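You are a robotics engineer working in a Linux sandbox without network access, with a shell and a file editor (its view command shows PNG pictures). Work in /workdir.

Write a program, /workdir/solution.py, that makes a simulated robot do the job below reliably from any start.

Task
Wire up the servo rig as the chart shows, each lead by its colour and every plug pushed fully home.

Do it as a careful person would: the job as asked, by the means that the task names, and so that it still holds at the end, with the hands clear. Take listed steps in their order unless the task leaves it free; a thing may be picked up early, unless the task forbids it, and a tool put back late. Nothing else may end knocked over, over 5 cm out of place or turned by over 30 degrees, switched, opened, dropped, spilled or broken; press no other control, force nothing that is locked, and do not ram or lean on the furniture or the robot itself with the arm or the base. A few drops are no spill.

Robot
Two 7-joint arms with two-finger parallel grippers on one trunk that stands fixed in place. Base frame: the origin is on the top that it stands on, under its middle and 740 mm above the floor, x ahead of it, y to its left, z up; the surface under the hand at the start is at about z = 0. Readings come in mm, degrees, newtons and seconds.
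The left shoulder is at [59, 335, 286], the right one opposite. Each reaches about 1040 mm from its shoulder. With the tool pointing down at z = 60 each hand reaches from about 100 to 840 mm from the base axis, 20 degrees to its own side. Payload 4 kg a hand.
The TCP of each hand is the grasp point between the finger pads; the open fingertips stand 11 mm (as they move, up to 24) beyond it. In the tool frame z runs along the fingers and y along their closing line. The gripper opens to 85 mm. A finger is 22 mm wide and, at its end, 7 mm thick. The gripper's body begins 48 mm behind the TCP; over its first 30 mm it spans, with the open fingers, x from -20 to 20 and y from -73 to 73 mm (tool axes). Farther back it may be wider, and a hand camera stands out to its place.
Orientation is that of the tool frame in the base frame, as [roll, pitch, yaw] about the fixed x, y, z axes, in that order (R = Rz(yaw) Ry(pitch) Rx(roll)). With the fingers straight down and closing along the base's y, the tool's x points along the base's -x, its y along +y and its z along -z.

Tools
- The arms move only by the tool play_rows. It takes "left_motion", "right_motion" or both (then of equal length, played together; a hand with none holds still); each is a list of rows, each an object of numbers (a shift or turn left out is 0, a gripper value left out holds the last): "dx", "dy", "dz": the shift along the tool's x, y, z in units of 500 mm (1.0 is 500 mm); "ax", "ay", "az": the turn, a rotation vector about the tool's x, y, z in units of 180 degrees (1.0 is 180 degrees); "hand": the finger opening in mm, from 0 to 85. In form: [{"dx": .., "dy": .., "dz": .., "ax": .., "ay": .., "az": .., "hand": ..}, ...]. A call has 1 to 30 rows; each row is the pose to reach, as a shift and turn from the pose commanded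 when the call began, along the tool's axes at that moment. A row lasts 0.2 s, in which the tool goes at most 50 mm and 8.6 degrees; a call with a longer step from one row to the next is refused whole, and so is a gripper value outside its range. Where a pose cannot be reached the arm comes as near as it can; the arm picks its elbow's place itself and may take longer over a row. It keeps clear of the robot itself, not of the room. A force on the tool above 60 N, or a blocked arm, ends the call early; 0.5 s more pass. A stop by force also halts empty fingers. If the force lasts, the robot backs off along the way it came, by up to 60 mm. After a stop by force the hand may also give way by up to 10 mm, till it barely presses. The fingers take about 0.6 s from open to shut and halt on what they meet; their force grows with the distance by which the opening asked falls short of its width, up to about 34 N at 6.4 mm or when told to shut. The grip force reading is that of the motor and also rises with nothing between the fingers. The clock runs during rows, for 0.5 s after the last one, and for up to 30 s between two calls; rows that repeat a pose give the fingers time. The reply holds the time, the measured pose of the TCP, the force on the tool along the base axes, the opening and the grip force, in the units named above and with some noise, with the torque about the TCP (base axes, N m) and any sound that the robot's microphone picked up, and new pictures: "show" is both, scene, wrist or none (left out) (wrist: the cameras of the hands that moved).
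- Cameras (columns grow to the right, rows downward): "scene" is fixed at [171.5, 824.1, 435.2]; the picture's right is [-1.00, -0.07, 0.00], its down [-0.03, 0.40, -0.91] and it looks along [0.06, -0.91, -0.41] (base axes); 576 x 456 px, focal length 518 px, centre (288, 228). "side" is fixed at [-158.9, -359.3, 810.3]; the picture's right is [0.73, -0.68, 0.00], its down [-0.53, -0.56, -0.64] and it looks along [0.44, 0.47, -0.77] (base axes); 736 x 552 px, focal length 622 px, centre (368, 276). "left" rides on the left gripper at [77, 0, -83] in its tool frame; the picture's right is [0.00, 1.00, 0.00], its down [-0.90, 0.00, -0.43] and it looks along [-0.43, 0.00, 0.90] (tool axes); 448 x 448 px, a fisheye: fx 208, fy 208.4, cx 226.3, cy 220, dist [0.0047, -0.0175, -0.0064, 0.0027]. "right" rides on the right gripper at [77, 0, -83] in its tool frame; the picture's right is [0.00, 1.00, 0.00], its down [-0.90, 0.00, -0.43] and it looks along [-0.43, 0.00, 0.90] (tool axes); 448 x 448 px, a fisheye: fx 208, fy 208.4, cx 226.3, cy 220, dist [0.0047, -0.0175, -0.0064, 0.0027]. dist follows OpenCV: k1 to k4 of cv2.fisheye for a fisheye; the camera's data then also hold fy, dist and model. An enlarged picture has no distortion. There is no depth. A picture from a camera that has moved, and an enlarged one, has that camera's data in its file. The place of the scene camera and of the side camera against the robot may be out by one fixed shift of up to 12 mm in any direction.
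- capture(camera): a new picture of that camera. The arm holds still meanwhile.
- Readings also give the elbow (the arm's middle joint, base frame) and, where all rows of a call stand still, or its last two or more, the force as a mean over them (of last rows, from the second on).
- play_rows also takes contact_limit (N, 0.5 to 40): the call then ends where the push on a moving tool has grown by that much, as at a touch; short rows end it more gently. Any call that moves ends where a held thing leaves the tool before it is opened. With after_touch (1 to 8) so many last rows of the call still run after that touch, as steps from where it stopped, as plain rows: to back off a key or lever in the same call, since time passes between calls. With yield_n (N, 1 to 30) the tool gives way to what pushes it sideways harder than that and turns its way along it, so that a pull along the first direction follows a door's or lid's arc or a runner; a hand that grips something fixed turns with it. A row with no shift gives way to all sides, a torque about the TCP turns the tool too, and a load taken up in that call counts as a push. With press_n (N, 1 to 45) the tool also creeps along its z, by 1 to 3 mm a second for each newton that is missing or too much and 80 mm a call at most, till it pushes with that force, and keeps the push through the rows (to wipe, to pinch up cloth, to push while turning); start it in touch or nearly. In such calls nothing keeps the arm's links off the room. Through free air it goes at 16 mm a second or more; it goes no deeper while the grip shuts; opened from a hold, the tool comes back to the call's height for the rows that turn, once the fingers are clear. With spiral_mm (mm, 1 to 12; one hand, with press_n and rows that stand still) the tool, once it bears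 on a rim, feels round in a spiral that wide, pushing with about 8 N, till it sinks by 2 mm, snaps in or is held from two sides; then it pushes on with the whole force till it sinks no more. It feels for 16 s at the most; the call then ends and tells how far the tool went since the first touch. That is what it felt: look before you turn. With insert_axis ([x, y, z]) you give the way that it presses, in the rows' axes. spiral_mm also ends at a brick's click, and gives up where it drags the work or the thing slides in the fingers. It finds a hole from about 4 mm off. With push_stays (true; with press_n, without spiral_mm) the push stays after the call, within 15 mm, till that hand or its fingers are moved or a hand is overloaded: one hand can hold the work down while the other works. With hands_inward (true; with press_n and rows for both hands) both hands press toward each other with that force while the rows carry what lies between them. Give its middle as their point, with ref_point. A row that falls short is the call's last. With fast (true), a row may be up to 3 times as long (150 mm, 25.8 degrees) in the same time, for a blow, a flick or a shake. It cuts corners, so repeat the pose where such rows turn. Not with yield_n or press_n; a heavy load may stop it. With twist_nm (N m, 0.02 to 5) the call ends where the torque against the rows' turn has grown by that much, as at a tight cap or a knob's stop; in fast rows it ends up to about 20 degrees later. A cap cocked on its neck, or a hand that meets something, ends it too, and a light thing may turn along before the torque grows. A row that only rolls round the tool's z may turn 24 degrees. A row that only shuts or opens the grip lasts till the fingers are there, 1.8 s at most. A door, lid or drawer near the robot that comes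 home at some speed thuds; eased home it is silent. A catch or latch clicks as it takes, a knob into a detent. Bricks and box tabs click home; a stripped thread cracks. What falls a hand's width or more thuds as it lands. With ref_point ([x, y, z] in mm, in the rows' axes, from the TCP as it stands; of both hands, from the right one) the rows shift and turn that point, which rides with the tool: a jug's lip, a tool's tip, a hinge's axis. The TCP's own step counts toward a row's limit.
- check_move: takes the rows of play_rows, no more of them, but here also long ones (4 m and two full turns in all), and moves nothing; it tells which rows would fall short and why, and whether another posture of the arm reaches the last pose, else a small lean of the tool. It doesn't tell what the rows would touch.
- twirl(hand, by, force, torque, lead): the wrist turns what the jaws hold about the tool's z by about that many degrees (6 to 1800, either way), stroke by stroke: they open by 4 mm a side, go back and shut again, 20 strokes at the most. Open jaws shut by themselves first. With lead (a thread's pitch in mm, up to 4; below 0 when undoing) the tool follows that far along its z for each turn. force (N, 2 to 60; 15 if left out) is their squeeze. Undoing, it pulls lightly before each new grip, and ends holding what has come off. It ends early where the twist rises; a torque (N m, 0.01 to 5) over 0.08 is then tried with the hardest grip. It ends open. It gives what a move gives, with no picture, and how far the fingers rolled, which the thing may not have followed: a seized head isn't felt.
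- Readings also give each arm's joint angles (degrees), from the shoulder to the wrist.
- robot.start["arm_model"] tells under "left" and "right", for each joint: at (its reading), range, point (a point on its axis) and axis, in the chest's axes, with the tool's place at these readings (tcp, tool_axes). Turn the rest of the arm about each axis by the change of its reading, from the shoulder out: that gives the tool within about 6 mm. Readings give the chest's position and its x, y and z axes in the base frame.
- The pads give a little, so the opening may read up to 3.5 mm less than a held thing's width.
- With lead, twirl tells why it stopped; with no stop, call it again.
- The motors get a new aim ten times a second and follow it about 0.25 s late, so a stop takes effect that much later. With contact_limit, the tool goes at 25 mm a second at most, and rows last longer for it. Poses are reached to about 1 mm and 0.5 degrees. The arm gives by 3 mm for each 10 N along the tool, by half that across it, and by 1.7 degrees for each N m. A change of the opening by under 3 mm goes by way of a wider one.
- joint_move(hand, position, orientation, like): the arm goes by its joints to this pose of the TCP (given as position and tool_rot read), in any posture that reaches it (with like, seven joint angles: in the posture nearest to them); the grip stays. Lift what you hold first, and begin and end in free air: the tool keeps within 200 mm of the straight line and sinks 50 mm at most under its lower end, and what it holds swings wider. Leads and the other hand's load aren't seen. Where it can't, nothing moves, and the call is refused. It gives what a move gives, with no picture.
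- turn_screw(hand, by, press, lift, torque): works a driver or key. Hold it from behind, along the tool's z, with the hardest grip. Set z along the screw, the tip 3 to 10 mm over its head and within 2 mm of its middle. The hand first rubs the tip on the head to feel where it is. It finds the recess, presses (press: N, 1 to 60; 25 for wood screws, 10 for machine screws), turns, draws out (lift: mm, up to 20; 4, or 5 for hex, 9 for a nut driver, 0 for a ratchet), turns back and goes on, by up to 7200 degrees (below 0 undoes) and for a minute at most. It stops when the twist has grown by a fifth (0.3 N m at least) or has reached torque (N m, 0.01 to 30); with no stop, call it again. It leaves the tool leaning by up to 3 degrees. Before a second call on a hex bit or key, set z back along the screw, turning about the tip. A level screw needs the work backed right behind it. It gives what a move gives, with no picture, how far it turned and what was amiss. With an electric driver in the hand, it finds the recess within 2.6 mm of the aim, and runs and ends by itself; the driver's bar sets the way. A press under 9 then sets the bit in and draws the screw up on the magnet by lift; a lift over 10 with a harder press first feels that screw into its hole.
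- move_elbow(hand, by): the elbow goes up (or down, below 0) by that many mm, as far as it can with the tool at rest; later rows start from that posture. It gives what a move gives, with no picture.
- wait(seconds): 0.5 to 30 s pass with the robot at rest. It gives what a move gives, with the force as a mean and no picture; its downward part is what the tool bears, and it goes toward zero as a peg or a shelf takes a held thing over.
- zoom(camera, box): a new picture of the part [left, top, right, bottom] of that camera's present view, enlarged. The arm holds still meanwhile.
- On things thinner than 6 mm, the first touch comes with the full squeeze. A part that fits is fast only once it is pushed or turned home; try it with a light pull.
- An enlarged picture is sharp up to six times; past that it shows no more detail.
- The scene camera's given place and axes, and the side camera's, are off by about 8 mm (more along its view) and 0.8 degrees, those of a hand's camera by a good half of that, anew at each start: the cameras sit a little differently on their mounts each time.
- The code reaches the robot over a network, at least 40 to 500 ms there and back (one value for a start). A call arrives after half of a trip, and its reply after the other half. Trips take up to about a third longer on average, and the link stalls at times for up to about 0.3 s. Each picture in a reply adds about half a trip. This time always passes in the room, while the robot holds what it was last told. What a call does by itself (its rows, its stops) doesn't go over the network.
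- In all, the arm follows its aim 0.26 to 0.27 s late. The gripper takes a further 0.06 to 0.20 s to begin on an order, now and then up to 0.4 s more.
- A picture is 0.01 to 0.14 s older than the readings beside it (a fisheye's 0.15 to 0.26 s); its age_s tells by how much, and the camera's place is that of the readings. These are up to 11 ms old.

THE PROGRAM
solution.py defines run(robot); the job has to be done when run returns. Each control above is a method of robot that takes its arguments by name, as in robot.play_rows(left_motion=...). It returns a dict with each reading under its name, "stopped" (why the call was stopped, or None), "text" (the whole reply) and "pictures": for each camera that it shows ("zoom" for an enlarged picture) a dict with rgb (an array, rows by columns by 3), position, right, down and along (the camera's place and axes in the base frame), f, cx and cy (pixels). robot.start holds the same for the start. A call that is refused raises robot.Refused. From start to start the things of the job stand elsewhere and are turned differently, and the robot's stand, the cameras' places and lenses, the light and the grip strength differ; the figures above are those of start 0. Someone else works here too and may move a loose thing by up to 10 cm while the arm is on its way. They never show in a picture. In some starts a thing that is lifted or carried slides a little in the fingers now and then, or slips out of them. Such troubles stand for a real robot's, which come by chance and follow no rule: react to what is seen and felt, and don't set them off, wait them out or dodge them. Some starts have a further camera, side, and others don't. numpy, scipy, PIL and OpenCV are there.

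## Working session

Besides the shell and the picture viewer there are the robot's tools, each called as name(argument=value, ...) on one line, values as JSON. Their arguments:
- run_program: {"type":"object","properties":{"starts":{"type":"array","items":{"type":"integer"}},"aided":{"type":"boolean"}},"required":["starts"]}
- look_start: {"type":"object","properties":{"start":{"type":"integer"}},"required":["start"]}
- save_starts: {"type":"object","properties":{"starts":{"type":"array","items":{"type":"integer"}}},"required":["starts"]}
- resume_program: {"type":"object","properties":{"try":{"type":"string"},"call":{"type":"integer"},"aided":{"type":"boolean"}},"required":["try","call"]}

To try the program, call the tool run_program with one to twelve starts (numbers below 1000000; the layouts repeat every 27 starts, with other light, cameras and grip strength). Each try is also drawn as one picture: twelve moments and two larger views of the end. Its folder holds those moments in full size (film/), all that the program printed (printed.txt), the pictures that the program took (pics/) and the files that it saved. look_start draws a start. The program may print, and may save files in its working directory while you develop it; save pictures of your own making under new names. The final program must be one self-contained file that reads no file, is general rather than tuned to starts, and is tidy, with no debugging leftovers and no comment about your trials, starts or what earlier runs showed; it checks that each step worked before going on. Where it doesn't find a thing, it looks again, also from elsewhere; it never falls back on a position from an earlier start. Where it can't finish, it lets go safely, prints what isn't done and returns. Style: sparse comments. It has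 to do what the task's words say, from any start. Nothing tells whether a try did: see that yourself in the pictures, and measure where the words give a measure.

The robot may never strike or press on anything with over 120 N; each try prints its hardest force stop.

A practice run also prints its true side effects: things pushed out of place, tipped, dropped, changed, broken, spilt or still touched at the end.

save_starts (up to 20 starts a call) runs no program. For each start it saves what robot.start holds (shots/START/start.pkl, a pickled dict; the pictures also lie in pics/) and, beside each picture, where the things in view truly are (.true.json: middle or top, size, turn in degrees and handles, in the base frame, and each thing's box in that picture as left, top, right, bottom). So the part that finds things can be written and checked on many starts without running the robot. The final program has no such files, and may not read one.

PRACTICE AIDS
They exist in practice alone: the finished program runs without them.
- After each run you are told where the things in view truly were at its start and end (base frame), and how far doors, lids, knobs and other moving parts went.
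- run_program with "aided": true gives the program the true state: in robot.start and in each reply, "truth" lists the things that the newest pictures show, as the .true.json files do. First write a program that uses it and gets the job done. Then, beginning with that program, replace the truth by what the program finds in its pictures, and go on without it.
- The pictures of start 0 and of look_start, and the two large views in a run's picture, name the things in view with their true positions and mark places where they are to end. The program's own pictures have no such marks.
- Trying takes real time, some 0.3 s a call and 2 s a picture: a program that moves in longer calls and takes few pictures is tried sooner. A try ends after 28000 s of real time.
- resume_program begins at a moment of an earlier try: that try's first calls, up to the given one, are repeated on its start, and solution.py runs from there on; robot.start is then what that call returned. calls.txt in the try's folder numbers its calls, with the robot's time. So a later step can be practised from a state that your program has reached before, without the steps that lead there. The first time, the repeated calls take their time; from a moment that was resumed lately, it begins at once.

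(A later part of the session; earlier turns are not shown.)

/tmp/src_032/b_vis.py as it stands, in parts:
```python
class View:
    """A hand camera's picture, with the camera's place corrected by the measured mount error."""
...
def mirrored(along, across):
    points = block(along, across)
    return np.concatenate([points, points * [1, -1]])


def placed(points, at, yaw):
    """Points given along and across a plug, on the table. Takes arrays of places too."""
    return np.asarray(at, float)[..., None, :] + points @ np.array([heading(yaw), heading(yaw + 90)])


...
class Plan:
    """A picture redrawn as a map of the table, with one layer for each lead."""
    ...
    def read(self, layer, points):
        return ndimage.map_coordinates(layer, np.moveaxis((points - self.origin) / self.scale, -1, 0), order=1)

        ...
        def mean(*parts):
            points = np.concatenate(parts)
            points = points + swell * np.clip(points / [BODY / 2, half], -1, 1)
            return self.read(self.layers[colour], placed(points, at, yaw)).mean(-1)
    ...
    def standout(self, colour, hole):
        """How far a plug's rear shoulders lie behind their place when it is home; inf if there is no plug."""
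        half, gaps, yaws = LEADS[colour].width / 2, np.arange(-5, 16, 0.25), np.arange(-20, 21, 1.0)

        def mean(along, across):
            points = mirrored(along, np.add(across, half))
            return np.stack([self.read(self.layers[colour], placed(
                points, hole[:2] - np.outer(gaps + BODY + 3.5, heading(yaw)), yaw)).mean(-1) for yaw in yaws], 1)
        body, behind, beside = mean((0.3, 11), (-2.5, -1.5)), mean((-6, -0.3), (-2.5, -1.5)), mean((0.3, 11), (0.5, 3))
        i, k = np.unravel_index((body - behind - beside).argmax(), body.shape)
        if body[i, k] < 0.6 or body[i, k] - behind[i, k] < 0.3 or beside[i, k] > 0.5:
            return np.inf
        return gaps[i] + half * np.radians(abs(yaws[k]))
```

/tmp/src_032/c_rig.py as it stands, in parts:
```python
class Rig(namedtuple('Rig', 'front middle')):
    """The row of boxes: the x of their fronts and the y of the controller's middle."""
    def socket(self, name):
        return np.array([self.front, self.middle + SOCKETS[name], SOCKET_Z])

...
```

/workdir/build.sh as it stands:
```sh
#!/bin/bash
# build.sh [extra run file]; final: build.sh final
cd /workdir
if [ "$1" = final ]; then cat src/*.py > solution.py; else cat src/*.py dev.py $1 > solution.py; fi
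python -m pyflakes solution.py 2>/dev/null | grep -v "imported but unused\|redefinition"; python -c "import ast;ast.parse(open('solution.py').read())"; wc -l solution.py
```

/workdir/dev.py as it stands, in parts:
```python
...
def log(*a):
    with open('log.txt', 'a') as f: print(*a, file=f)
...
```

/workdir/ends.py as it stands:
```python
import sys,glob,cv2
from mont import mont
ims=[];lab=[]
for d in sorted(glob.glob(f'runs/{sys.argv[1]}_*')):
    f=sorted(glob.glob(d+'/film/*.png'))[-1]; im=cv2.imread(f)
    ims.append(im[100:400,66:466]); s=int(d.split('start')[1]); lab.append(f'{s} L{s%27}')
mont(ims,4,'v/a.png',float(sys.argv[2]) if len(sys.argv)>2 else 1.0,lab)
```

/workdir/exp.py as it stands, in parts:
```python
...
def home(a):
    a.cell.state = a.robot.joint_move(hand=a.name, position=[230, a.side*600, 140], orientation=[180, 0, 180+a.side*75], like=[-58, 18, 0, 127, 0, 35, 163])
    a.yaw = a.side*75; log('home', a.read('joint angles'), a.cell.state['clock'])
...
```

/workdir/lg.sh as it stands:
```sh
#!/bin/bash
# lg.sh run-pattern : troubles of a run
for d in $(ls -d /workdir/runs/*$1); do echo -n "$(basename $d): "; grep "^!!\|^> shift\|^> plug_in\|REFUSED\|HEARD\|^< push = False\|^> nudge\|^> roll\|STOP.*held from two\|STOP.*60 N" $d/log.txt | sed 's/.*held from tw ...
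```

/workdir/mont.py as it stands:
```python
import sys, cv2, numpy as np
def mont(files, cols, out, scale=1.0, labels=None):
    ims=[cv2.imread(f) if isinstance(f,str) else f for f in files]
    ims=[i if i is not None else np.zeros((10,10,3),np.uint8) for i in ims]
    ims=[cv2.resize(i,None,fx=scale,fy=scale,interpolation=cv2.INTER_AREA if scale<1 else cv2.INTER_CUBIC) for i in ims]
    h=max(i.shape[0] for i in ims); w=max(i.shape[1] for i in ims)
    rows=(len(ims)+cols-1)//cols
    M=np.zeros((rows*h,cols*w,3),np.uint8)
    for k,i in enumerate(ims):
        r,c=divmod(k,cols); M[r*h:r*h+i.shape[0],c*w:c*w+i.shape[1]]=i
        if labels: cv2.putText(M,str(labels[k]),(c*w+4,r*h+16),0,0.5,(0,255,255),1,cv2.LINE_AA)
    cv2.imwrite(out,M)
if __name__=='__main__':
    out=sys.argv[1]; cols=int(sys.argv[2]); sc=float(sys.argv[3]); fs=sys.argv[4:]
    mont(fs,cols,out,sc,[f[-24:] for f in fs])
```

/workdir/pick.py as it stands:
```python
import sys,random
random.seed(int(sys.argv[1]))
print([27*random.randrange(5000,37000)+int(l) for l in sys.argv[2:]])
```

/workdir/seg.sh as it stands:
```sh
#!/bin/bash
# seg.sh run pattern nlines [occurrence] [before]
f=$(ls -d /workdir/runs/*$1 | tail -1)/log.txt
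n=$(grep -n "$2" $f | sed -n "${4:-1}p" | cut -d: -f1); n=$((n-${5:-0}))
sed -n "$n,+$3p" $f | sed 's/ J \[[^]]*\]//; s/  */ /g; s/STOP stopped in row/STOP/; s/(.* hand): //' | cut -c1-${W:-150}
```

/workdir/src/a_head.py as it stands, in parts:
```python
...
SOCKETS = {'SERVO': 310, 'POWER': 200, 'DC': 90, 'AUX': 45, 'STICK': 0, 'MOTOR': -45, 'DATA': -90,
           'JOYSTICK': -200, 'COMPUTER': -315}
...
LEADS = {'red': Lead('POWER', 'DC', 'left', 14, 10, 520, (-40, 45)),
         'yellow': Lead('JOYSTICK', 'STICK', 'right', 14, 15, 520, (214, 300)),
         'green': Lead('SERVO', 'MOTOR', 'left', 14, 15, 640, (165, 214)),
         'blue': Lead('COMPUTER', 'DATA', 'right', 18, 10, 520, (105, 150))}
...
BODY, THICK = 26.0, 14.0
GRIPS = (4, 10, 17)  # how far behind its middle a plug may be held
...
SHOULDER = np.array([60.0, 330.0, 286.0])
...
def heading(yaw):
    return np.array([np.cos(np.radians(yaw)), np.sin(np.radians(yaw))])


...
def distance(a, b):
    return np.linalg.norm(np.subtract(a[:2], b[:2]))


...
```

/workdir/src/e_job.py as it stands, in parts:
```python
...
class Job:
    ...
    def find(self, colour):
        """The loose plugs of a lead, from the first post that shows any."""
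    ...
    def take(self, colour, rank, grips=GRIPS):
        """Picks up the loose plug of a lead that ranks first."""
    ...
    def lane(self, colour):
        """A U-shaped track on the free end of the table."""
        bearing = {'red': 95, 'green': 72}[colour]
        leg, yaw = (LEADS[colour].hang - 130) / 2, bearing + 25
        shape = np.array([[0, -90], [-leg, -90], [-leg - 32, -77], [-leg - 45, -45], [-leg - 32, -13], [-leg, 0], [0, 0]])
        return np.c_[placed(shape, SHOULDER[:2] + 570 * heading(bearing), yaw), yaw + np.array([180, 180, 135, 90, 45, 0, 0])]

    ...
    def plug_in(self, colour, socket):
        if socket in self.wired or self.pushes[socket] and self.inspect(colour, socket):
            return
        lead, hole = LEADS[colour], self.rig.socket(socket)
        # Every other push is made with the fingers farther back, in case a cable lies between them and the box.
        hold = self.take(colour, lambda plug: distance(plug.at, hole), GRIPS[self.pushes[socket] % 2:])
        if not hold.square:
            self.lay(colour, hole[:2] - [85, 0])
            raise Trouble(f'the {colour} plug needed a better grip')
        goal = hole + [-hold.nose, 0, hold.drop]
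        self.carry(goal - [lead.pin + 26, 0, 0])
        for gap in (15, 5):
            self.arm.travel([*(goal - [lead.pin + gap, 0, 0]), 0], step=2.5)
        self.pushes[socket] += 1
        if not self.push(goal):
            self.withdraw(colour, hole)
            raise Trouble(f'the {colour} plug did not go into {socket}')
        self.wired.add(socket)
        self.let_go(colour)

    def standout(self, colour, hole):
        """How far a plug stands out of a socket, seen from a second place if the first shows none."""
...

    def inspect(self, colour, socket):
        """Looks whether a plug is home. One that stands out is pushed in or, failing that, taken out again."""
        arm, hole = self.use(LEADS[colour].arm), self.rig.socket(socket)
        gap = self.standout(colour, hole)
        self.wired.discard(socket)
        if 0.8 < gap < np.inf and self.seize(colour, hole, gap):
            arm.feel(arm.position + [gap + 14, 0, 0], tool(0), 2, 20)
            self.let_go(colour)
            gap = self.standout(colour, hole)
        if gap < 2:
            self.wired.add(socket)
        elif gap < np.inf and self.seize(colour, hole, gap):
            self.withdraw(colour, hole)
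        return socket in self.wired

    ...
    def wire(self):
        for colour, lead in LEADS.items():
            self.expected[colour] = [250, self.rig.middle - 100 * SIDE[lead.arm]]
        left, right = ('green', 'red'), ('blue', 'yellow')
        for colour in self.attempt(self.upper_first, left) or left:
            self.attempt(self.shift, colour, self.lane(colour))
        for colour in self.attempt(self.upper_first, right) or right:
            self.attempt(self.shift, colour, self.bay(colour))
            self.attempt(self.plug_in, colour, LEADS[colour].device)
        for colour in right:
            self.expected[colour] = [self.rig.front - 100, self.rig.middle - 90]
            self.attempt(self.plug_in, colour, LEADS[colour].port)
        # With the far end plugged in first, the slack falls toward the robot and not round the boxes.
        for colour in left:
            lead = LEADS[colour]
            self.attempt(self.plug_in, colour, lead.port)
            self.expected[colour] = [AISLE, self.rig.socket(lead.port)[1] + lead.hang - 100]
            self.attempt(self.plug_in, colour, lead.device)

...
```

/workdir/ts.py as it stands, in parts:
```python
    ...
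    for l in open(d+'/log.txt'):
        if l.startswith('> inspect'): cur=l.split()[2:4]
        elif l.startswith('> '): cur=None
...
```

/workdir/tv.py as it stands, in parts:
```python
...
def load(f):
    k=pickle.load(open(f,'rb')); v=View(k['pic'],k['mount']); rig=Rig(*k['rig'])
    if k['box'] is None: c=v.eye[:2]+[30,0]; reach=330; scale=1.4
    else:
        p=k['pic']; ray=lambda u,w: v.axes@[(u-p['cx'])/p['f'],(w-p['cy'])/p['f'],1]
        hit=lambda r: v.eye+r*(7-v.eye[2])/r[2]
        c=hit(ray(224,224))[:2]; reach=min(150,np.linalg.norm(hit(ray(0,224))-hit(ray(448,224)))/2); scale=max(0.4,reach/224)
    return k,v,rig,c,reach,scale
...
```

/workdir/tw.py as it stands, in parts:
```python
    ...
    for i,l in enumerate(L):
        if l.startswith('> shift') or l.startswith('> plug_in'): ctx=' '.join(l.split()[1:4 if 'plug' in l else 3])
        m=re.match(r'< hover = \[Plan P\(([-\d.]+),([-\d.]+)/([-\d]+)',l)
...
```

```bash
cd /workdir && ./lg.sh '034_*'; python ends.py 034
```

```text
034_start192986: 
034_start250372: ~blue  > nudge blue [295.6 146.4] -70.83 [-28.3  -9.8] |  !! nudge there was no room to grip the blue plug | +STICK spiral | +MOTOR spiral | 
034_start345531: +STICK spiral | 
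034_start462298: ~red  > nudge red [168.4 -16.4] 95.14 [-29.9  -2.7] |  !! nudge there was no room to grip the red plug | +DATA > roll_over blue |  !! roll_over the blue plug lay on its edge | +DATA > roll_over blue |  !! roll_over the blue plug lay on its edge | +STICK spiral | 
034_start554402: 
034_start616500: ~green  > nudge green [ 332.4 -144.6] -74.83 [-29.   -7.9] |  !! nudge there was no room to grip the green plug | +MOTOR spiral | +POWER !! plug_in the red plug needed a better grip | +POWER   #320 650s l 10 [ 391.  -104.3   46.8] HEARD pop  | +MOTOR !! plug_in the green plug needed a better grip | +MOTOR < push = False |  !! plug_in the green plug did not go into MOTOR | 
034_start648905: 
034_start659338: +POWER !! plug_in the red plug needed a better grip | 
034_start669311: +JOYSTICK spiral | +STICK spiral | 
034_start670806: 
034_start688594: +DATA spiral |  < push = False |  !! plug_in the blue plug did not go into DATA | +MOTOR spiral | 
034_start945358: 
```

View /workdir/v/a.png

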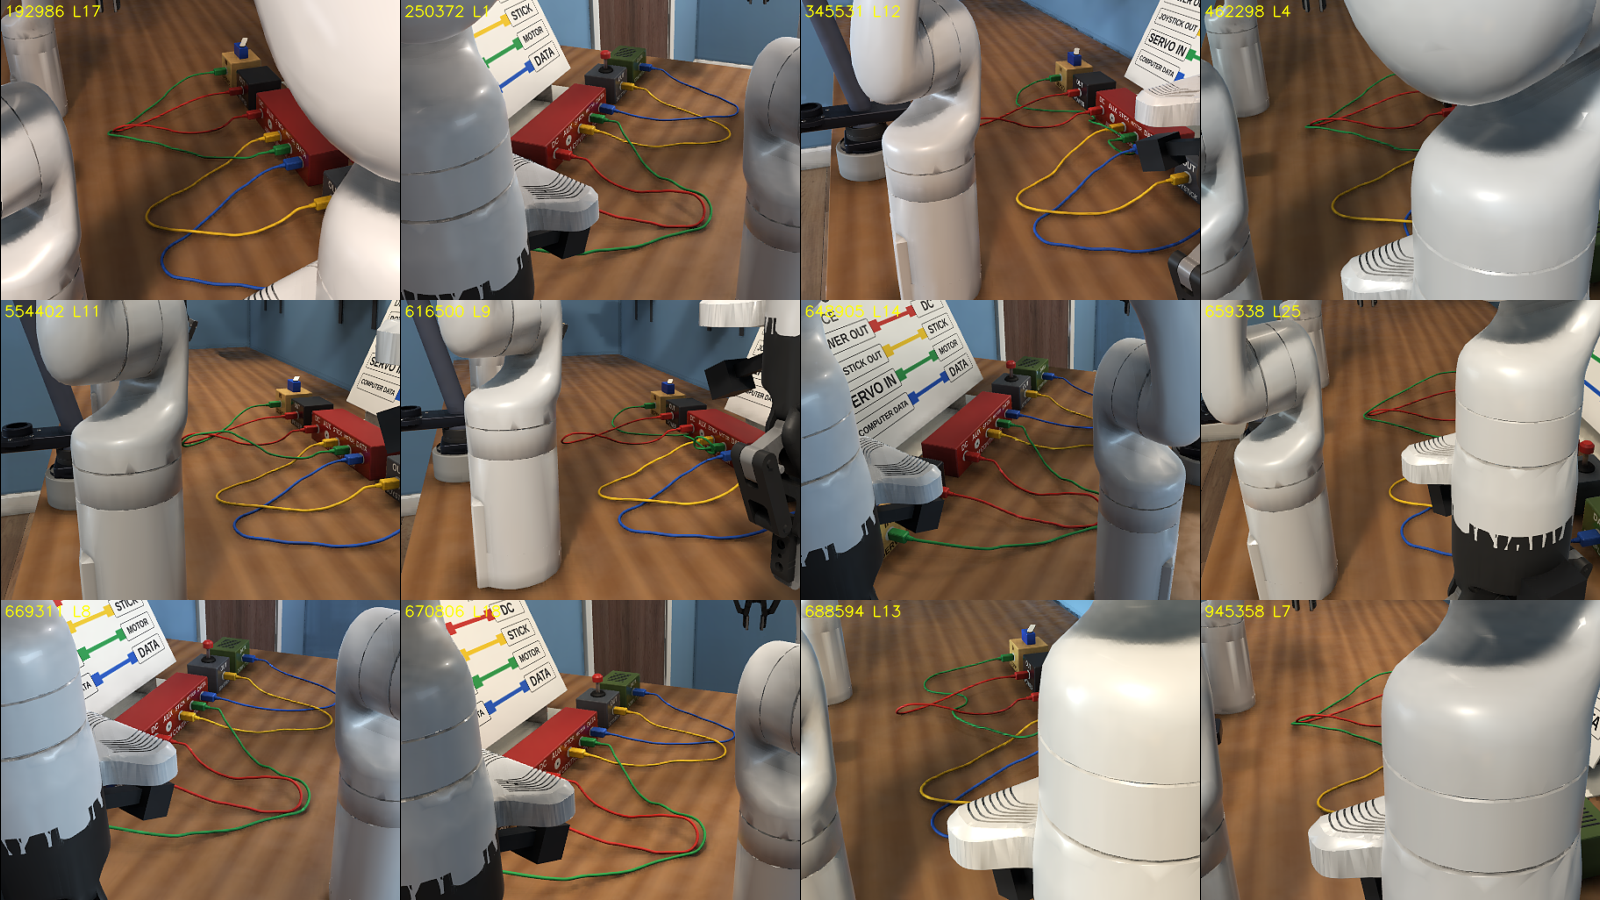

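```bash
cd /workdir && for r in 616500 345531; do echo == $r; ./seg.sh 034_start$r "^> plug_in green MOTOR" 500 | grep "^> plug_in\|^< hover\|^< grasp\|^< standout\|^< push\|^> inspect\|^> seize\|^!!\|\[k0.*zoom \[1[67][0-9], 1[345]" | sed 's/left zoom.*//; s/^ #[0-9]* //' | tr '\n' ' ' | sed 's/> plug_in/\n+/g; s/> inspect/\n?/g' | cut -c1-200; echo; done; ./seg.sh 034_start616500 "^> push" 5 5
```

```text
== 616500

+ green MOTOR [k050]  < hover = [Plan P(233.3,872.8/68 1.00)] < grasp = [17.00 17.20 True] < push = True 
+ green SERVO [k053]  < hover = [Plan P(348.4,415.7/89 1.00)] < grasp = [17.00 17.10 True] < push = True 
+ red DC [k057]  < hover = [Plan P(6.8,900.4/121 0.98)] < grasp = [17.00 17.20 True] < push = True 
+ red POWER [k060]  < hover = [Plan P(244.6,480.0/93 0.99)] < grasp = [17.00 17.50 False] !! TROUBLE in plug_in the red plug needed a better grip 
+ red POWER [k063]  < hover = [Plan P(368.3,138.8/-2 1.00)] < grasp = [17.00 17.00 True] < push = True 
? red POWER [k064]  < standout = 0.25 
? red DC [k065]  < standout = 0.12 
? green SERVO [k066]  < standout = 0.25 
? green MOTOR [k067]  < standout = 4.12 > seize green [ 445.6 -105.1 30. ] 4.12 [k068]  < standout = 7.37 > seize green [ 445.6 -105.1 30. ] 7.37 
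? yellow JOYSTICK [k069] right zoom [174, 151, 278, 255]  < standout = -0.38 
? yellow STICK [k070] right zoom [173, 150, 277, 254]  < standout = -0.26 
? blue COMPUTER [k071] right zoom [174, 150, 278, 254]  < standout = -0.69 
? blue DATA [k072] right zoom [173, 149, 277, 253]  < standout = -0.59 
+ green MOTOR 
? green MOTOR [k073]  [k074]  < standout = inf < hover = [Plan P(363.5,-102.8/8 0.82)] < grasp = [30.00 17.30 False] !! TROUBLE in plug_in the green plug needed a better grip 
+ green MOTOR 
? green MOTOR [k078]  [k079]  < standout = inf [k082]  < hover = [Plan P(367.4,-106.5/11 0.83)] < grasp = [23.00 19.60 True] < push = False !! TROUBLE in plug_in the green plug did not go into MOTOR 
+ green MOTOR 
? green MOTOR [k083]  [k084]  < standout = inf [k087]  < hover = [Plan P(355.9,-84.0/55 1.00)] < grasp = [17.00 20.20 True] < push = True 
? red POWER [k088]  < standout = 0.25 
? red DC [k089]  < standout = 0.37 
? green SERVO [k090]  < standout = 0.12 
? green MOTOR [k091]  < standout = -1.25 
? yellow JOYSTICK [k092] right zoom [172, 148, 276, 252]  < standout = -0.01 
? yellow STICK [k093] right zoom [173, 150, 277, 254]  < standout = -0.13 
? blue COMPUTER [k094] right zoom [174, 152, 278, 256]  < standout = -0.44 
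? blue DATA [k095] right zoom [174, 151, 278, 255]  < standout = 0.06 

== 345531

+ green MOTOR [k043]  < hover = [Plan P(220.9,878.4/66 0.90)] < grasp = [17.00 18.30 True] < push = True 
+ green SERVO [k046]  < hover = [Plan P(337.3,393.6/71 1.00)] < grasp = [17.00 17.40 True] < push = True 
+ red DC [k050]  < hover = [Plan P(6.2,903.7/123 0.93)] < grasp = [17.00 17.70 True] < push = True 
+ red POWER [k053]  < hover = [Plan P(263.3,472.9/86 1.00)] < grasp = [17.00 17.20 True] < push = True 
? red POWER [k054]  < standout = 0.00 
? red DC [k055]  < standout = -0.13 
? green SERVO [k056]  < standout = 0.37 
? green MOTOR [k057]  < standout = 1.62 > seize green [ 444.7 -105.2 30. ] 1.62 [k058]  < standout = 0.12 
? yellow JOYSTICK [k059] right zoom [175, 148, 275, 248]  < standout = -0.38 
? yellow STICK [k060] right zoom [176, 149, 276, 249]  < standout = -0.50 
? blue COMPUTER [k061] right zoom [175, 148, 275, 248]  < standout = -1.09 
? blue DATA [k062] right zoom [175, 147, 277, 249]  < standout = -1.09 

> push [ 428.6 -105.1 47.2]
 #226 486s l 17 [ 416.5 -105.2 47.2] [180. -1. 180.] F [0. 2. 1.] o 13.9 27.8 STOP 12 the force on the tool changed by as much as was asked; the comma
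 #227 489s l 5 [ 429.6 -104.9 48.2] [180. -3. 180.] F [-1. 0. 1.] o 13.9 27.8 HEARD snap STOP 5 it sank and bears again, or is held from two sides; th
 #228 492s l 7 [ 429.8 -105. 48.3] [179. -4. 179.] F [-1. -0. -1.] o 13.9 28.2 STOP 7 the force on the tool changed by as much as was asked; the comma
< push = True
> let_go green
```

```bash
cd /workdir && python - <<'E'
import pickle,cv2
from mont import mont
S=[('616500',k) for k in (48,51,58,67,68,73,82,91)]+[('345531',k) for k in (41,44,57,58)]
mont([cv2.resize(pickle.load(open(f'runs/034_start{r}/k{k:03d}.pkl','rb'))['pic']['rgb'][::-1,::-1,::-1].copy(),(448,448)) for r,k in S],4,'v/a.png',0.9,[f'{r} {k}' for r,k in S])
E
```

```text
(no output)
```

View /workdir/v/a.png

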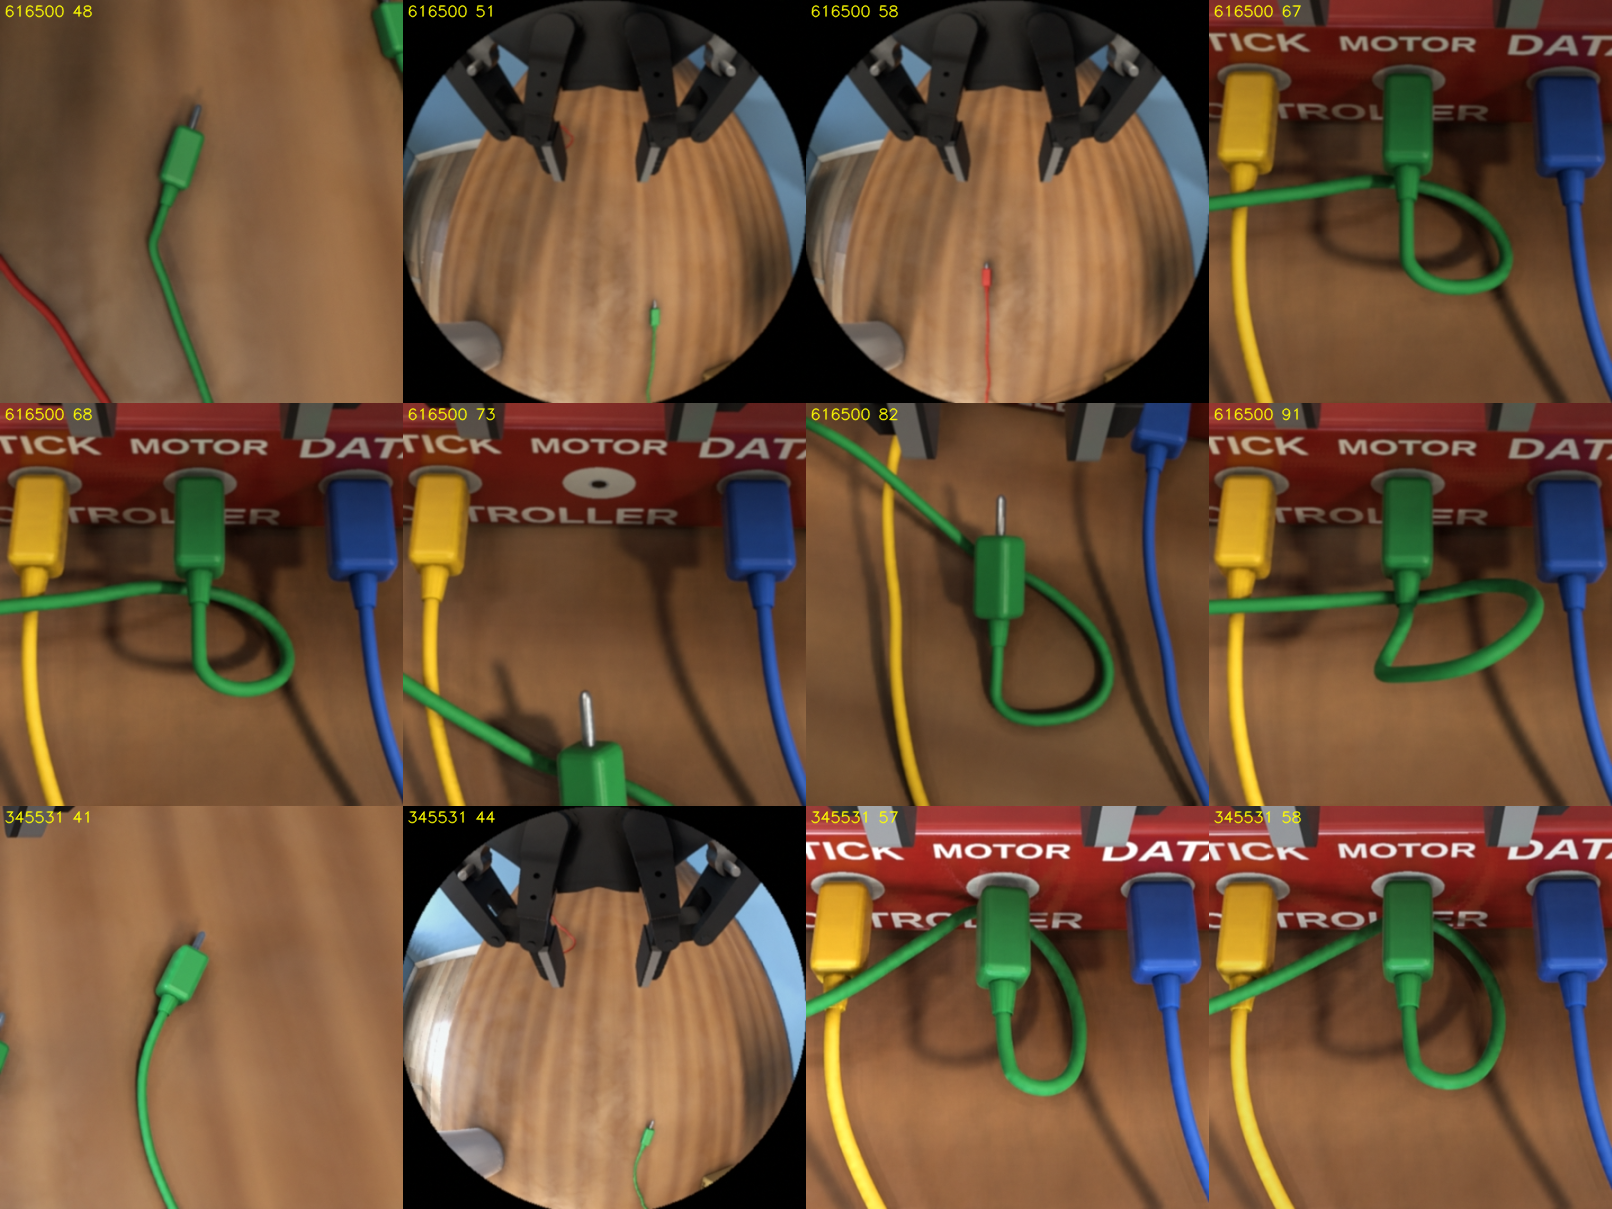

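```bash
cd /workdir && cat ts.py; python - <<'E'
import re,glob,numpy as np
for col in ('green','red'):
    R=[]
    for d in sorted(glob.glob('runs/029_*')+glob.glob('runs/03[234]_*')):
        t=open(d+'/log.txt').read(); i=t.find('> plug_in '+col)
        m=re.search(r'< find = (.*)',t[i:]); P=[tuple(map(float,p)) for p in re.findall(r'P\(([-\d.]+),([-\d.]+)/([-\d]+)',m.group(1))]
        P.sort(key=lambda p:np.hypot(p[0]-60,p[1]-330))
        R.append(' '.join(f'({x:.0f},{y:.0f}/{a:.0f} r{np.hypot(x-60,y-330):.0f})' for x,y,a in P[1:]) or 'ONE')
    print(col,' '.join(R))
E
```

```text
exec(open('/workdir/tv.py').read())
import re
A=[]
for pat in sys.argv[1:]:
  for d in sorted(glob.glob('runs/'+pat)):
    out=[]; cur=None
    for l in open(d+'/log.txt'):
        if l.startswith('> inspect'): cur=l.split()[2:4]
        elif l.startswith('> '): cur=None
        m=re.search(r'\[(k\d+)\]',l)
        if m and cur:
            c,s=cur
            k=pickle.load(open(f'{d}/{m[1]}.pkl','rb')); v=View(k['pic'],k['mount']); rig=Rig(*k['rig']); h=rig.socket(s)
            P=Plan(v,rig,h-[20,0,0],60,height=30); g=P.standout(c,h); A.append((g,*P.dbg,WIRING.index((c,s))))
            out.append(f"{g:.1f}({P.dbg[1]:.0f})"+('' if P.standout(c,h+[0,22,0])==np.inf else '!'))
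    print(d[5:],*out)
A=np.array(A); np.set_printoptions(precision=2)
ok=A[:,0]<2.5
print(np.percentile(A[ok],[0,5,50,95,100],axis=0)); print(A[~ok])
for k in range(8): print(WIRING[k], A[ok&(A[:,-1]==k)][:,:3].mean(0),A[ok&(A[:,-1]==k)][:,:3].std(0))
green (334,981/103 r706) (353,935/109 r672) (322,939/93 r663) (329,970/92 r694) (317,940/93 r662) (330,917/97 r646) (326,941/92 r666) (326,948/92 r673) (328,912/95 r641) (321,936/94 r660) (324,939/93 r664) (328,960/92 r685) (346,945/96 r678) (316,997/81 r714) (324,934/92 r659) (325,934/53 r659) (322,947/96 r671) (324,937/94 r662) (319,977/95 r697) (322,932/95 r657) (336,973/102 r700) (325,961/93 r684) (327,956/92 r681) (324,947/94 r671) (326,964/83 r688) (359,936/76 r676) (319,939/95 r662) (322,938/94 r661) (329,942/95 r669) (325,938/95 r663) (344,958/97 r690) (323,932/94 r657) (343,962/100 r692) (309,949/98 r667) (310,965/63 r683) (350,937/105 r673) (323,936/93 r660) (327,944/92 r669) (322,921/54 r647) (322,913/98 r640) (351,938/108 r674) (350,940/90 r676) (318,946/93 r668) (332,944/83 r671) (328,942/92 r668) (320,943/93 r665) (321,993/114 r713) (322,933/92 r657)
red (79,998/112 r669) (81,998/114 r668) (55,996/119 r666) (-1,944/134 r617) (64,996/115 r666) (71,989/115 r659) (55,997/116 r667) (65,973/118 r643) (68,1000/112 r670) (71,992/116 r662) (84,994/115 r664) (76,976/121 r646) (26,974/131 r645) (75,996/117 r666) (60,996/114 r666) (85,994/114 r665) (65,1001/114 r671) (56,998/116 r668) (60,998/114 r668) (79,991/113 r661) (86,975/125 r646) (56,994/115 r664) (63,1000/114 r670) (50,969/119 r639) (81,992/117 r663) (84,998/116 r669) (76,995/115 r665) (81,992/114 r663) (76,967/117 r637) (61,994/114 r664) (60,987/114 r657) (86,993/113 r664) (78,989/115 r659) (84,992/113 r662) (83,991/113 r662) (84,993/113 r663) (76,997/114 r667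) (66,981/119 r651) (77,996/114 r666) (64,997/112 r667) (65,993/114 r663) (38,963/129 r633) (63,998/114 r668) (65,997/113 r667) (80,993/116 r663) (78,993/115 r663) (75,993/115 r664) (67,990/116 r660)
```

```bash
cd /workdir && cat tv.py | head -8; cat > ts2.py <<'E'
exec(open('/workdir/tv.py').read())
import re
from multiprocessing import Pool
def new(self, colour, hole):
    half, gaps, yaws = LEADS[colour].width / 2, np.arange(-5, 16, 0.25), np.arange(-20, 21, 1.0)
    def strip(along, across):
        points = mirrored(along, np.add(across, half))
        return np.stack([self.read(self.layers[colour], placed(
            points, hole[:2] - np.outer(gaps + BODY + 3.5, heading(yaw)), yaw)) for yaw in yaws], 1)
    def flank(along):
        return np.clip(strip(along, (-2.5, -1.5)) - strip(along, OUT), 0, 1).mean(-1)
    body, behind, beside = flank((0.3, 11)), flank((-6, -0.3)), strip((0.3, 11), (0.5, 3)).mean(-1)
    i, k = np.unravel_index((body - behind - W*beside).argmax(), body.shape)
    d=(body[i,k],behind[i,k],beside[i,k],yaws[k])
    if body[i, k] - behind[i, k] < 0.3 or body[i,k]<0.45 or beside[i, k] > 0.5:
        return np.inf,d
    return gaps[i] + half * np.radians(abs(yaws[k])),d
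OUT=eval(sys.argv[1]); W=float(sys.argv[2])
def one(a):
    d,kk,c,s=a
    k=pickle.load(open(f'{d}/{kk}.pkl','rb')); v=View(k['pic'],k['mount']); rig=Rig(*k['rig']); h=rig.socket(s)
    P=Plan(v,rig,h-[20,0,0],60,height=30); g,dbg=new(P,c,h)
    t=[t for t in k['truth'] or [] if c+' plug' in t['name'] and np.linalg.norm(t['centre']-h+[14,0,0])<25]
    return d[5:],kk,c,s,P.standout(c,h),g,np.round(dbg,2),(np.round(h-t[0]['centre'],1) if t else None)
jobs=[]
for pat in sys.argv[3:]:
  for d in sorted(glob.glob(f'runs/{pat}_*')):
    cur=None
    for l in open(d+'/log.txt'):
        if l.startswith('> inspect'): ins=l.split()[2:4]
        if l.startswith('> standout'): cur=ins
        elif l.startswith('> ') or l.startswith('< standout'): cur=None
        m=re.search(r'\[(k\d+)\]',l)
        if m and cur and 'zoom' in l and '190818' not in d[:16]: jobs.append((d,m[1],*cur))
R=Pool(8).map(one,jobs)
A=np.array([r[4:6] for r in R]); ok=(A<2).all(1); print(len(R),'both inf',np.isinf(A).all(1).sum(),'old',np.percentile(A[ok,0],[0,5,50,95,100]).round(2),'new',np.percentile(A[ok,1],[0,5,50,95,100]).round(2))
print('dbg',np.percentile([r[6] for r,o in zip(R,ok) if o],[0,5,50,95,100],axis=0).T.tolist())
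for r in R:
    if not(np.isinf(r[4]) and np.isinf(r[5])) and abs(r[4]-r[5])>0.8: print(*r)
print('pulled',[(round(r[4],1),round(r[5],1)) for r in R if 2<r[4]<99])
E
nproc; time python ts2.py "(3,4)" 1 029 031 032 033 034
```

```text
import sys,pickle,time,glob
exec(''.join(open(f).read() for f in sorted(glob.glob('/workdir/src/*.py'))))
from mont import mont
np.set_printoptions(precision=1,suppress=True,linewidth=200)
COL={'red':(0,0,255),'green':(0,255,0),'blue':(255,0,0),'yellow':(0,255,255)}
def draw(P,found=None):
    im=P.rgb[...,::-1].copy(); m=np.zeros_like(im,np.float32)+40*P.seen[...,None]
    for c,l in P.layers.items(): m+=l[...,None]*COL[c]
2multiprocessing.pool.RemoteTraceback: 
"""
Traceback (most recent call last):
  File "/workdir/ts2.py", line 22, in one
    P=Plan(v,rig,h-[20,0,0],60,height=30); g,dbg=new(P,c,h)
  File "<string>", line 153, in __init__
Trouble: the table is not in view
"""

The above exception was the direct cause of the following exception:

Traceback (most recent call last):
  File "/workdir/ts2.py", line 35, in <module>
    R=Pool(8).map(one,jobs)
Trouble: the table is not in view

real	0m18.882s
user	0m35.577s
sys	0m1.246s
```

```bash
cd /workdir && python - <<'E'
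s=open('ts2.py').read()
s=s.replace("    P=Plan(v,rig,h-[20,0,0],60,height=30); g,dbg=new(P,c,h)\n","    try: P=Plan(v,rig,h-[20,0,0],60,height=30)\n    except Trouble: print('no table',a,k['state'][k['arm']+'_position'],h); return None\n    g,dbg=new(P,c,h)\n").replace("R=Pool(8).map(one,jobs)","R=[r for r in Pool(2).map(one,jobs) if r]")
s=s.replace("        if l.startswith('> standout'): cur=ins\n","        if l.startswith('> standout'):\n            w=l.replace('[',' ').replace(']',' ').split(); rg=Rig(*pickle.load(open(sorted(glob.glob(d+'/k*.pkl'))[-1],'rb'))['rig']); cur=w[2],min(SOCKETS,key=lambda n:abs(rg.socket(n)[1]-float(w[4])))\n")
open('ts2.py','w').write(s)
E
time python ts2.py "(3,4)" 1 029 031 032 033 034
```

```text
664 both inf 124 old [-2.  -0.8  0.1  1.   2. ] new [-1.4 -0.8  0.1  1.   2. ]
dbg [[0.76, 0.92, 0.94, 0.97, 0.99], [0.0, 0.01, 0.03, 0.05, 0.1], [0.0, 0.02, 0.05, 0.12, 0.41], [-5.0, -2.0, 0.0, 2.0, 3.0]]
031_start4001 k079 green SERVO -2.005653904720794 -0.7556539047207939 [0.9 0.  0.1 2. ] [12.3  0.3  0. ]
031_start4001 k097 green SERVO -0.7556539047207939 0.6165191429188093 [0.9 0.  0.1 3. ] [12.3  0.3  0. ]
031_start4032 k167 red POWER 15.872173047639603 7.483038285837618 [ 0.8  0.1  0.4 -6. ] [23.5 -1.1 21. ]
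031_start4156 k080 red DC inf 15.977384381116824 [ 0.7  0.1  0.3 -8. ] None
031_start4156 k081 red DC inf 16.47173047639603 [  0.7   0.1   0.2 -10. ] None
031_start4156 k090 red DC inf 16.849557428756427 [ 0.7  0.1  0.3 -9. ] None
034_start616500 k067 green MOTOR 4.1221730476396035 -0.37782695236039693 [1.  0.2 0.1 1. ] None
034_start616500 k068 green MOTOR 7.3721730476396035 0.0 [1.  0.1 0.1 0. ] None
034_start616500 k091 green MOTOR -1.25 -0.25 [0.9 0.  0.1 0. ] None
pulled [(np.float64(2.6), np.float64(2.6)), (np.float64(2.6), np.float64(2.6)), (np.float64(8.6), np.float64(8.6)), (np.float64(8.7), np.float64(8.7)), (np.float64(6.4), np.float64(6.4)), (np.float64(5.8), np.float64(5.8)), (np.float64(15.9), np.float64(15.9)), (np.float64(15.9), np.float64(15.9)), (np.float64(15.9), np.float64(7.5)), (np.float64(15.9), np.float64(15.9)), (np.float64(16.2), np.float64(16.2)), (np.float64(16.0), np.float64(16.0)), (np.float64(2.7), np.float64(2.7)), (np.float64(3.1), np.float64(3.1)), (np.float64(2.3), np.float64(2.3)), (np.float64(2.6), np.float64(2.6)), (np.float64(3.0), np.float64(3.0)), (np.float64(3.5), np.float64(3.5)), (np.float64(2.7), np.float64(2.7)), (np.float64(2.6), np.float64(2.6)), (np.float64(2.7), np.float64(2.7)), (np.float64(2.4), np.float64(2.4)), (np.float64(10.7), np.float64(10.7)), (np.float64(10.8), np.float64(10.8)), (np.float64(2.5), np.float64(2.5)), (np.float64(2.2), np.float64(2.2)), (np.float64(16.3), np.float64(16.2)), (np.float64(2.4), np.float64(2.4)), (np.float64(2.8), np.float64(2.8)), (np.float64(3.8), np.float64(3.8)), (np.float64(3.0), np.float64(3.0)), (np.float64(2.9), np.float64(2.9)), (np.float64(3.5), np.float64(3.5)), (np.float64(3.0), np.float64(3.0)), (np.float64(7.8), np.float64(7.5)), (np.float64(7.6), np.float64(7.8)), (np.float64(3.8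), np.float64(3.8)), (np.float64(3.9), np.float64(3.9)), (np.float64(7.6), np.float64(7.6)), (np.float64(7.8), np.float64(7.8)), (np.float64(8.2), np.float64(8.2)), (np.float64(8.2), np.float64(8.2)), (np.float64(2.6), np.float64(2.6)), (np.float64(3.7), np.float64(3.7)), (np.float64(3.5), np.float64(3.5)), (np.float64(4.1), np.float64(-0.4)), (np.float64(7.4), np.float64(0.0))]
real	0m21.135s
user	0m40.164s
sys	0m1.265s
```

```bash
cd /workdir && python - <<'E'
def rep(a,b):
    global s
    assert s.count(a)==1,(a,s.count(a))
    s=s.replace(a,b)
p='src/b_vis.py'; s=open(p).read()
a=s.index("        def mean(along, across):\n            points = mirrored(along, np.add"); b=s.index("        i, k = np.unravel_index((body - behind - beside)")
s=s[:a]+'''        def strip(along, across):
            points = mirrored(along, np.add(across, half))
            return np.stack([self.read(self.layers[colour], placed(
                points, hole[:2] - np.outer(gaps + BODY + 3.5, heading(yaw)), yaw)) for yaw in yaws], 1)

        def flank(along):
            """Colour that ends at the plug's sides, which that of a crossing cable does not."""
            return np.clip(strip(along, (-2.5, -1.5)) - strip(along, (3, 4)), 0, 1).mean(-1)
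        body, behind, beside = flank((0.3, 11)), flank((-6, -0.3)), strip((0.3, 11), (0.5, 3)).mean(-1)
'''+s[b:]
rep("if body[i, k] < 0.6 or","if body[i, k] < 0.5 or")
open(p,'w').write(s)
p='src/e_job.py'; s=open(p).read()
rep("""        bearing = {'red': 95, 'green': 72}[colour]
""","""        bearing, radius = {'red': (95, 570), 'green': (70, 535)}[colour]
""")
rep("        return np.c_[placed(shape, SHOULDER[:2] + 570 * heading(bearing), yaw), yaw + np.array([180, 180, 135, 90, 45, 0, 0])]",
"""        turns = np.array([180, 180, 135, 90, 45, 0, 0])
        return np.c_[placed(shape, SHOULDER[:2] + radius * heading(bearing), yaw), yaw + turns]""")
rep("""        # With the far end plugged in first, the slack falls toward the robot and not round the boxes.
        for colour in left:
            lead = LEADS[colour]
""","""        # The plug that was laid down first goes to the far socket; so the slack lies uncurled and clear of the boxes.
        for colour in left:
            lead, (*landing, yaw) = LEADS[colour], self.lane(colour)[0]
            self.expected[colour] = landing - 60 * heading(yaw)
""")
rep("hold = self.take(colour, lambda plug: distance(plug.at, hole), GRIPS[self.pushes[socket] % 2:])",
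    "hold = self.take(colour, lambda plug: distance(plug.at, self.expected[colour]), GRIPS[self.pushes[socket] % 2:])")
rep("self.pushes[socket] and self.inspect(colour, socket):","self.pushes[socket] and self.inspect(colour, socket, redo=True):")
rep('''    def inspect(self, colour, socket):
        """Looks whether a plug is home. One that stands out is pushed in or, failing that, taken out again."""''',
'''    def inspect(self, colour, socket, redo=False):
        """Looks whether a plug is home. One that stands out is pushed in or, failing that, taken out to redo it."""''')
rep("elif gap < np.inf and self.seize","elif redo and gap < np.inf and self.seize")
open(p,'w').write(s)
E
./build.sh; python ts2.py "(3,4)" 1 034 | cut -c1-200 | head -5; for r in 462298 688594; do ./seg.sh 034_start$r "^> plug_in blue DATA" 170 | sed '/^> plug_in yellow/,$d' | grep "^> plug_in\|^< hover\|^< grasp\|^< standout\|^< push\|^> push\|^!!\|\[k0.*zoom \[1[67][0-9], 1[345]\|r 5 .*held\|r 1[5-9] .*STOP" | cut -c1-110; done
```

```text
948 solution.py
122 both inf 8 old [-1.3 -0.7 -0.   1.   1.5] new [-1.3 -0.7 -0.   1.   1.5]
dbg [[0.89, 0.92, 0.94, 0.97, 0.99], [0.0, 0.01, 0.03, 0.05, 0.2], [0.01, 0.01, 0.05, 0.11, 0.22], [-3.0, -2.0, 0.0, 2.0, 2.0]]
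pulled []
> plug_in blue DATA
 #170 [k040] right zoom [163, 132, 291, 260] 
< hover = [Plan P(383.6,-124.2/8 0.77)]
!! TROUBLE in roll_over the blue plug lay on its edge
> plug_in blue DATA
 #189 [k043] right zoom [162, 135, 288, 261] 
< hover = [Plan P(350.6,-135.4/49 0.92)]
!! TROUBLE in roll_over the blue plug lay on its edge
> plug_in blue DATA
 #211 [k046] right zoom [166, 136, 290, 260] 
< hover = [Plan P(352.5,-121.7/68 0.92)]
< grasp = [17.00 17.30 True]
> push [427.6 -50.5 47.3]
 #222 473s r 15 [428.4 -49.8 47.5] [ 180. -0. -180.] F [-1. -0. -1.] o 17.8 31.4 HEARD snap STOP 15 the force 
< push = True
> plug_in blue DATA
 #162 [k040] right zoom [160, 130, 292, 262] 
< hover = [Plan P(358.6,-50.8/38 0.90)]
< grasp = [17.00 18.10 True]
> push [427.6 -49.8 48.1]
 #172 384s r 15 [425.8 -50.1 44.9] [-180. -2. -179.] F [-1. -0. 0.] o 17.8 39.5 STOP 15 the force on the tool 
 #173 398s r 5 [429.1 -49.6 47.4] [-179. -9. -180.] F [-1. 0. -0.] o 17.8 39.1 STOP 5 it sank and bears again,
< push = False
!! TROUBLE in plug_in the blue plug did not go into DATA
> plug_in blue DATA
 #183 [k041] right zoom [171, 150, 275, 254] 
< standout = inf
< hover = [Plan P(377.7,-43.1/21 0.94)]
< grasp = [23.00 18.80 True]
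> push [421.6 -49.8 48.8]
 #200 441s r 15 [423.1 -49.7 49.3] [-180. -0. -180.] F [-1. 0. -0.] o 18.1 38.1 HEARD snap STOP 15 the force o
< push = True
```

```bash
cd /workdir && cat > kk.py <<'E'
import pickle,cv2,sys,glob
from mont import mont
S=[]
for a in sys.argv[3:]:
    r,ks=a.split(':'); S+=[(r,int(k)) for k in ks.split(',')]
mont([cv2.resize(pickle.load(open(sorted(glob.glob(f'runs/*{r}'))[-1]+f'/k{k:03d}.pkl','rb'))['pic']['rgb'][::-1,::-1,::-1].copy(),(448,448)) for r,k in S],int(sys.argv[1]),'v/a.png',float(sys.argv[2]),[f'{r} {k}' for r,k in S])
E
python kk.py 4 0.8 462298:38,40,43,46 688594:38,40,41,45; ./seg.sh 034_start688594 "^> plug_in blue DATA" 32 | grep "^ #16[3-9]\|^ #17[0-4]" | cut -c1-100
```

```text
 #163 363s r 3 [357.5 -55. 55.4] [-180. 0. -141.] F [ 1. -1. 1.] o 31.6 0.1 
 #164 365s r 5 [358.9 -50.7 32.3] [-180. -10. -142.] F [ 0. -0. 0.] o 31.6 0.1 
 #165 366s r 1 [358.9 -50.5 32.1] [-180. -10. -142.] F [-0. 1. -0.] o 17.8 6.7 
 #166 371s r 19 [357.9 -50.7 25.4] [ 180. 0. -142.] F [ 1. -1. 13.] o 17.8 11.7 
 #167 372s r 1 [357.7 -50.5 25.1] [-180. 0. -142.] F [ 1. -1. 12.] o 17.8 39.9 
 #168 374s r 1 [354.6 -53.1 47.4] [ 180. -0. -142.] F [-0. -0. 0.] o 17.8 39.0 
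 #169 376s r 10 [391.9 -50. 46.8] [-180. 0. -180.] F [-0. -1. -0.] o 17.8 39.5 
 #170 378s r 5 [401.9 -50.3 47.5] [-180. -0. -180.] F [-1. -1. 0.] o 17.8 40.0 
 #171 380s r 5 [412. -50. 47.8] [-180. -0. -180.] F [ 0. 1. -1.] o 17.8 39.7 
 #172 384s r 15 [425.8 -50.1 44.9] [-180. -2. -179.] F [-1. -0. 0.] o 17.8 39.5 STOP 15 the force on
 #173 398s r 5 [429.1 -49.6 47.4] [-179. -9. -180.] F [-1. 0. -0.] o 17.8 39.1 STOP 5 it sank and be
 #174 400s r 7 [431. -49.5 47.9] [-179. -10. -179.] F [-17. -2. 7.] o 17.8 39.4 
```

View /workdir/v/a.png

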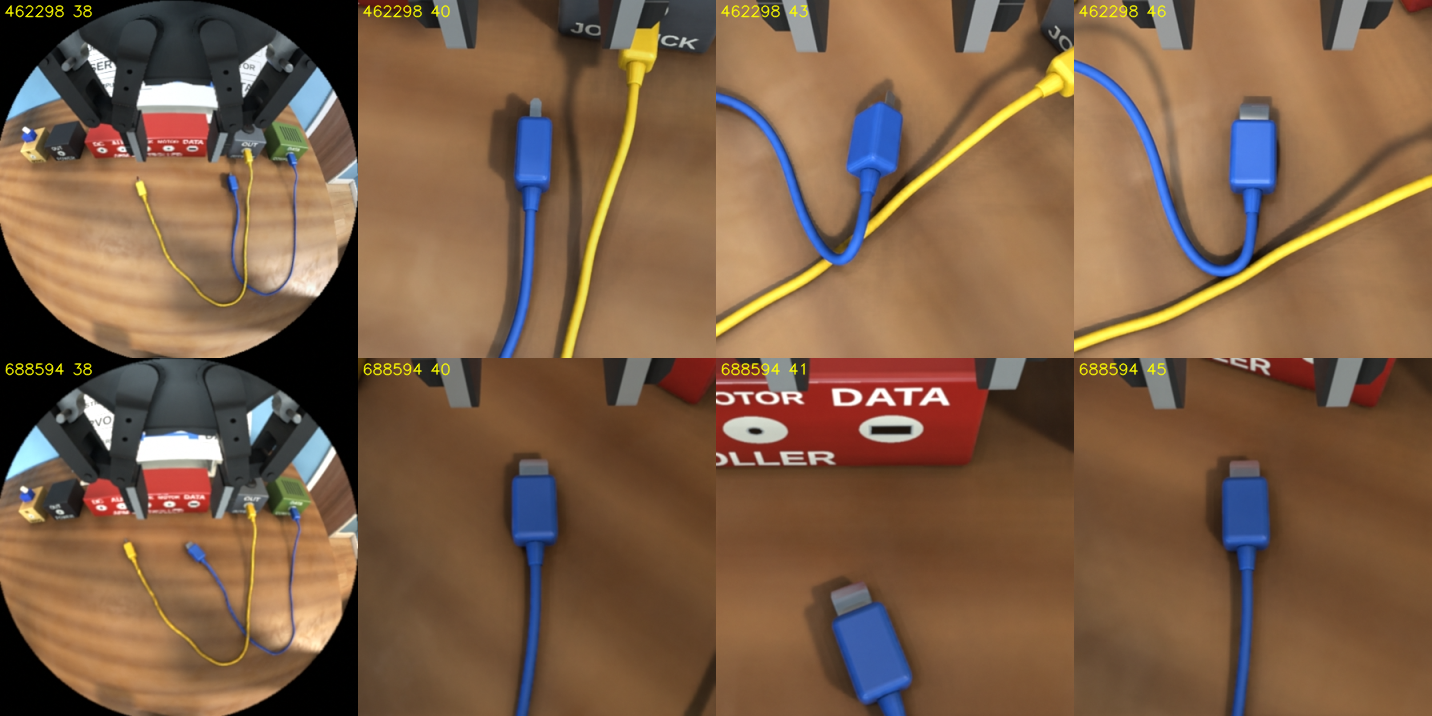

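```bash
cd /workdir && python pick.py 4 9 12 12 13 15 16 19 20 21 22 23 24
```

```text
[343827, 403338, 226272, 773077, 485421, 558673, 272125, 214724, 193854, 152545, 490316, 621078]
```

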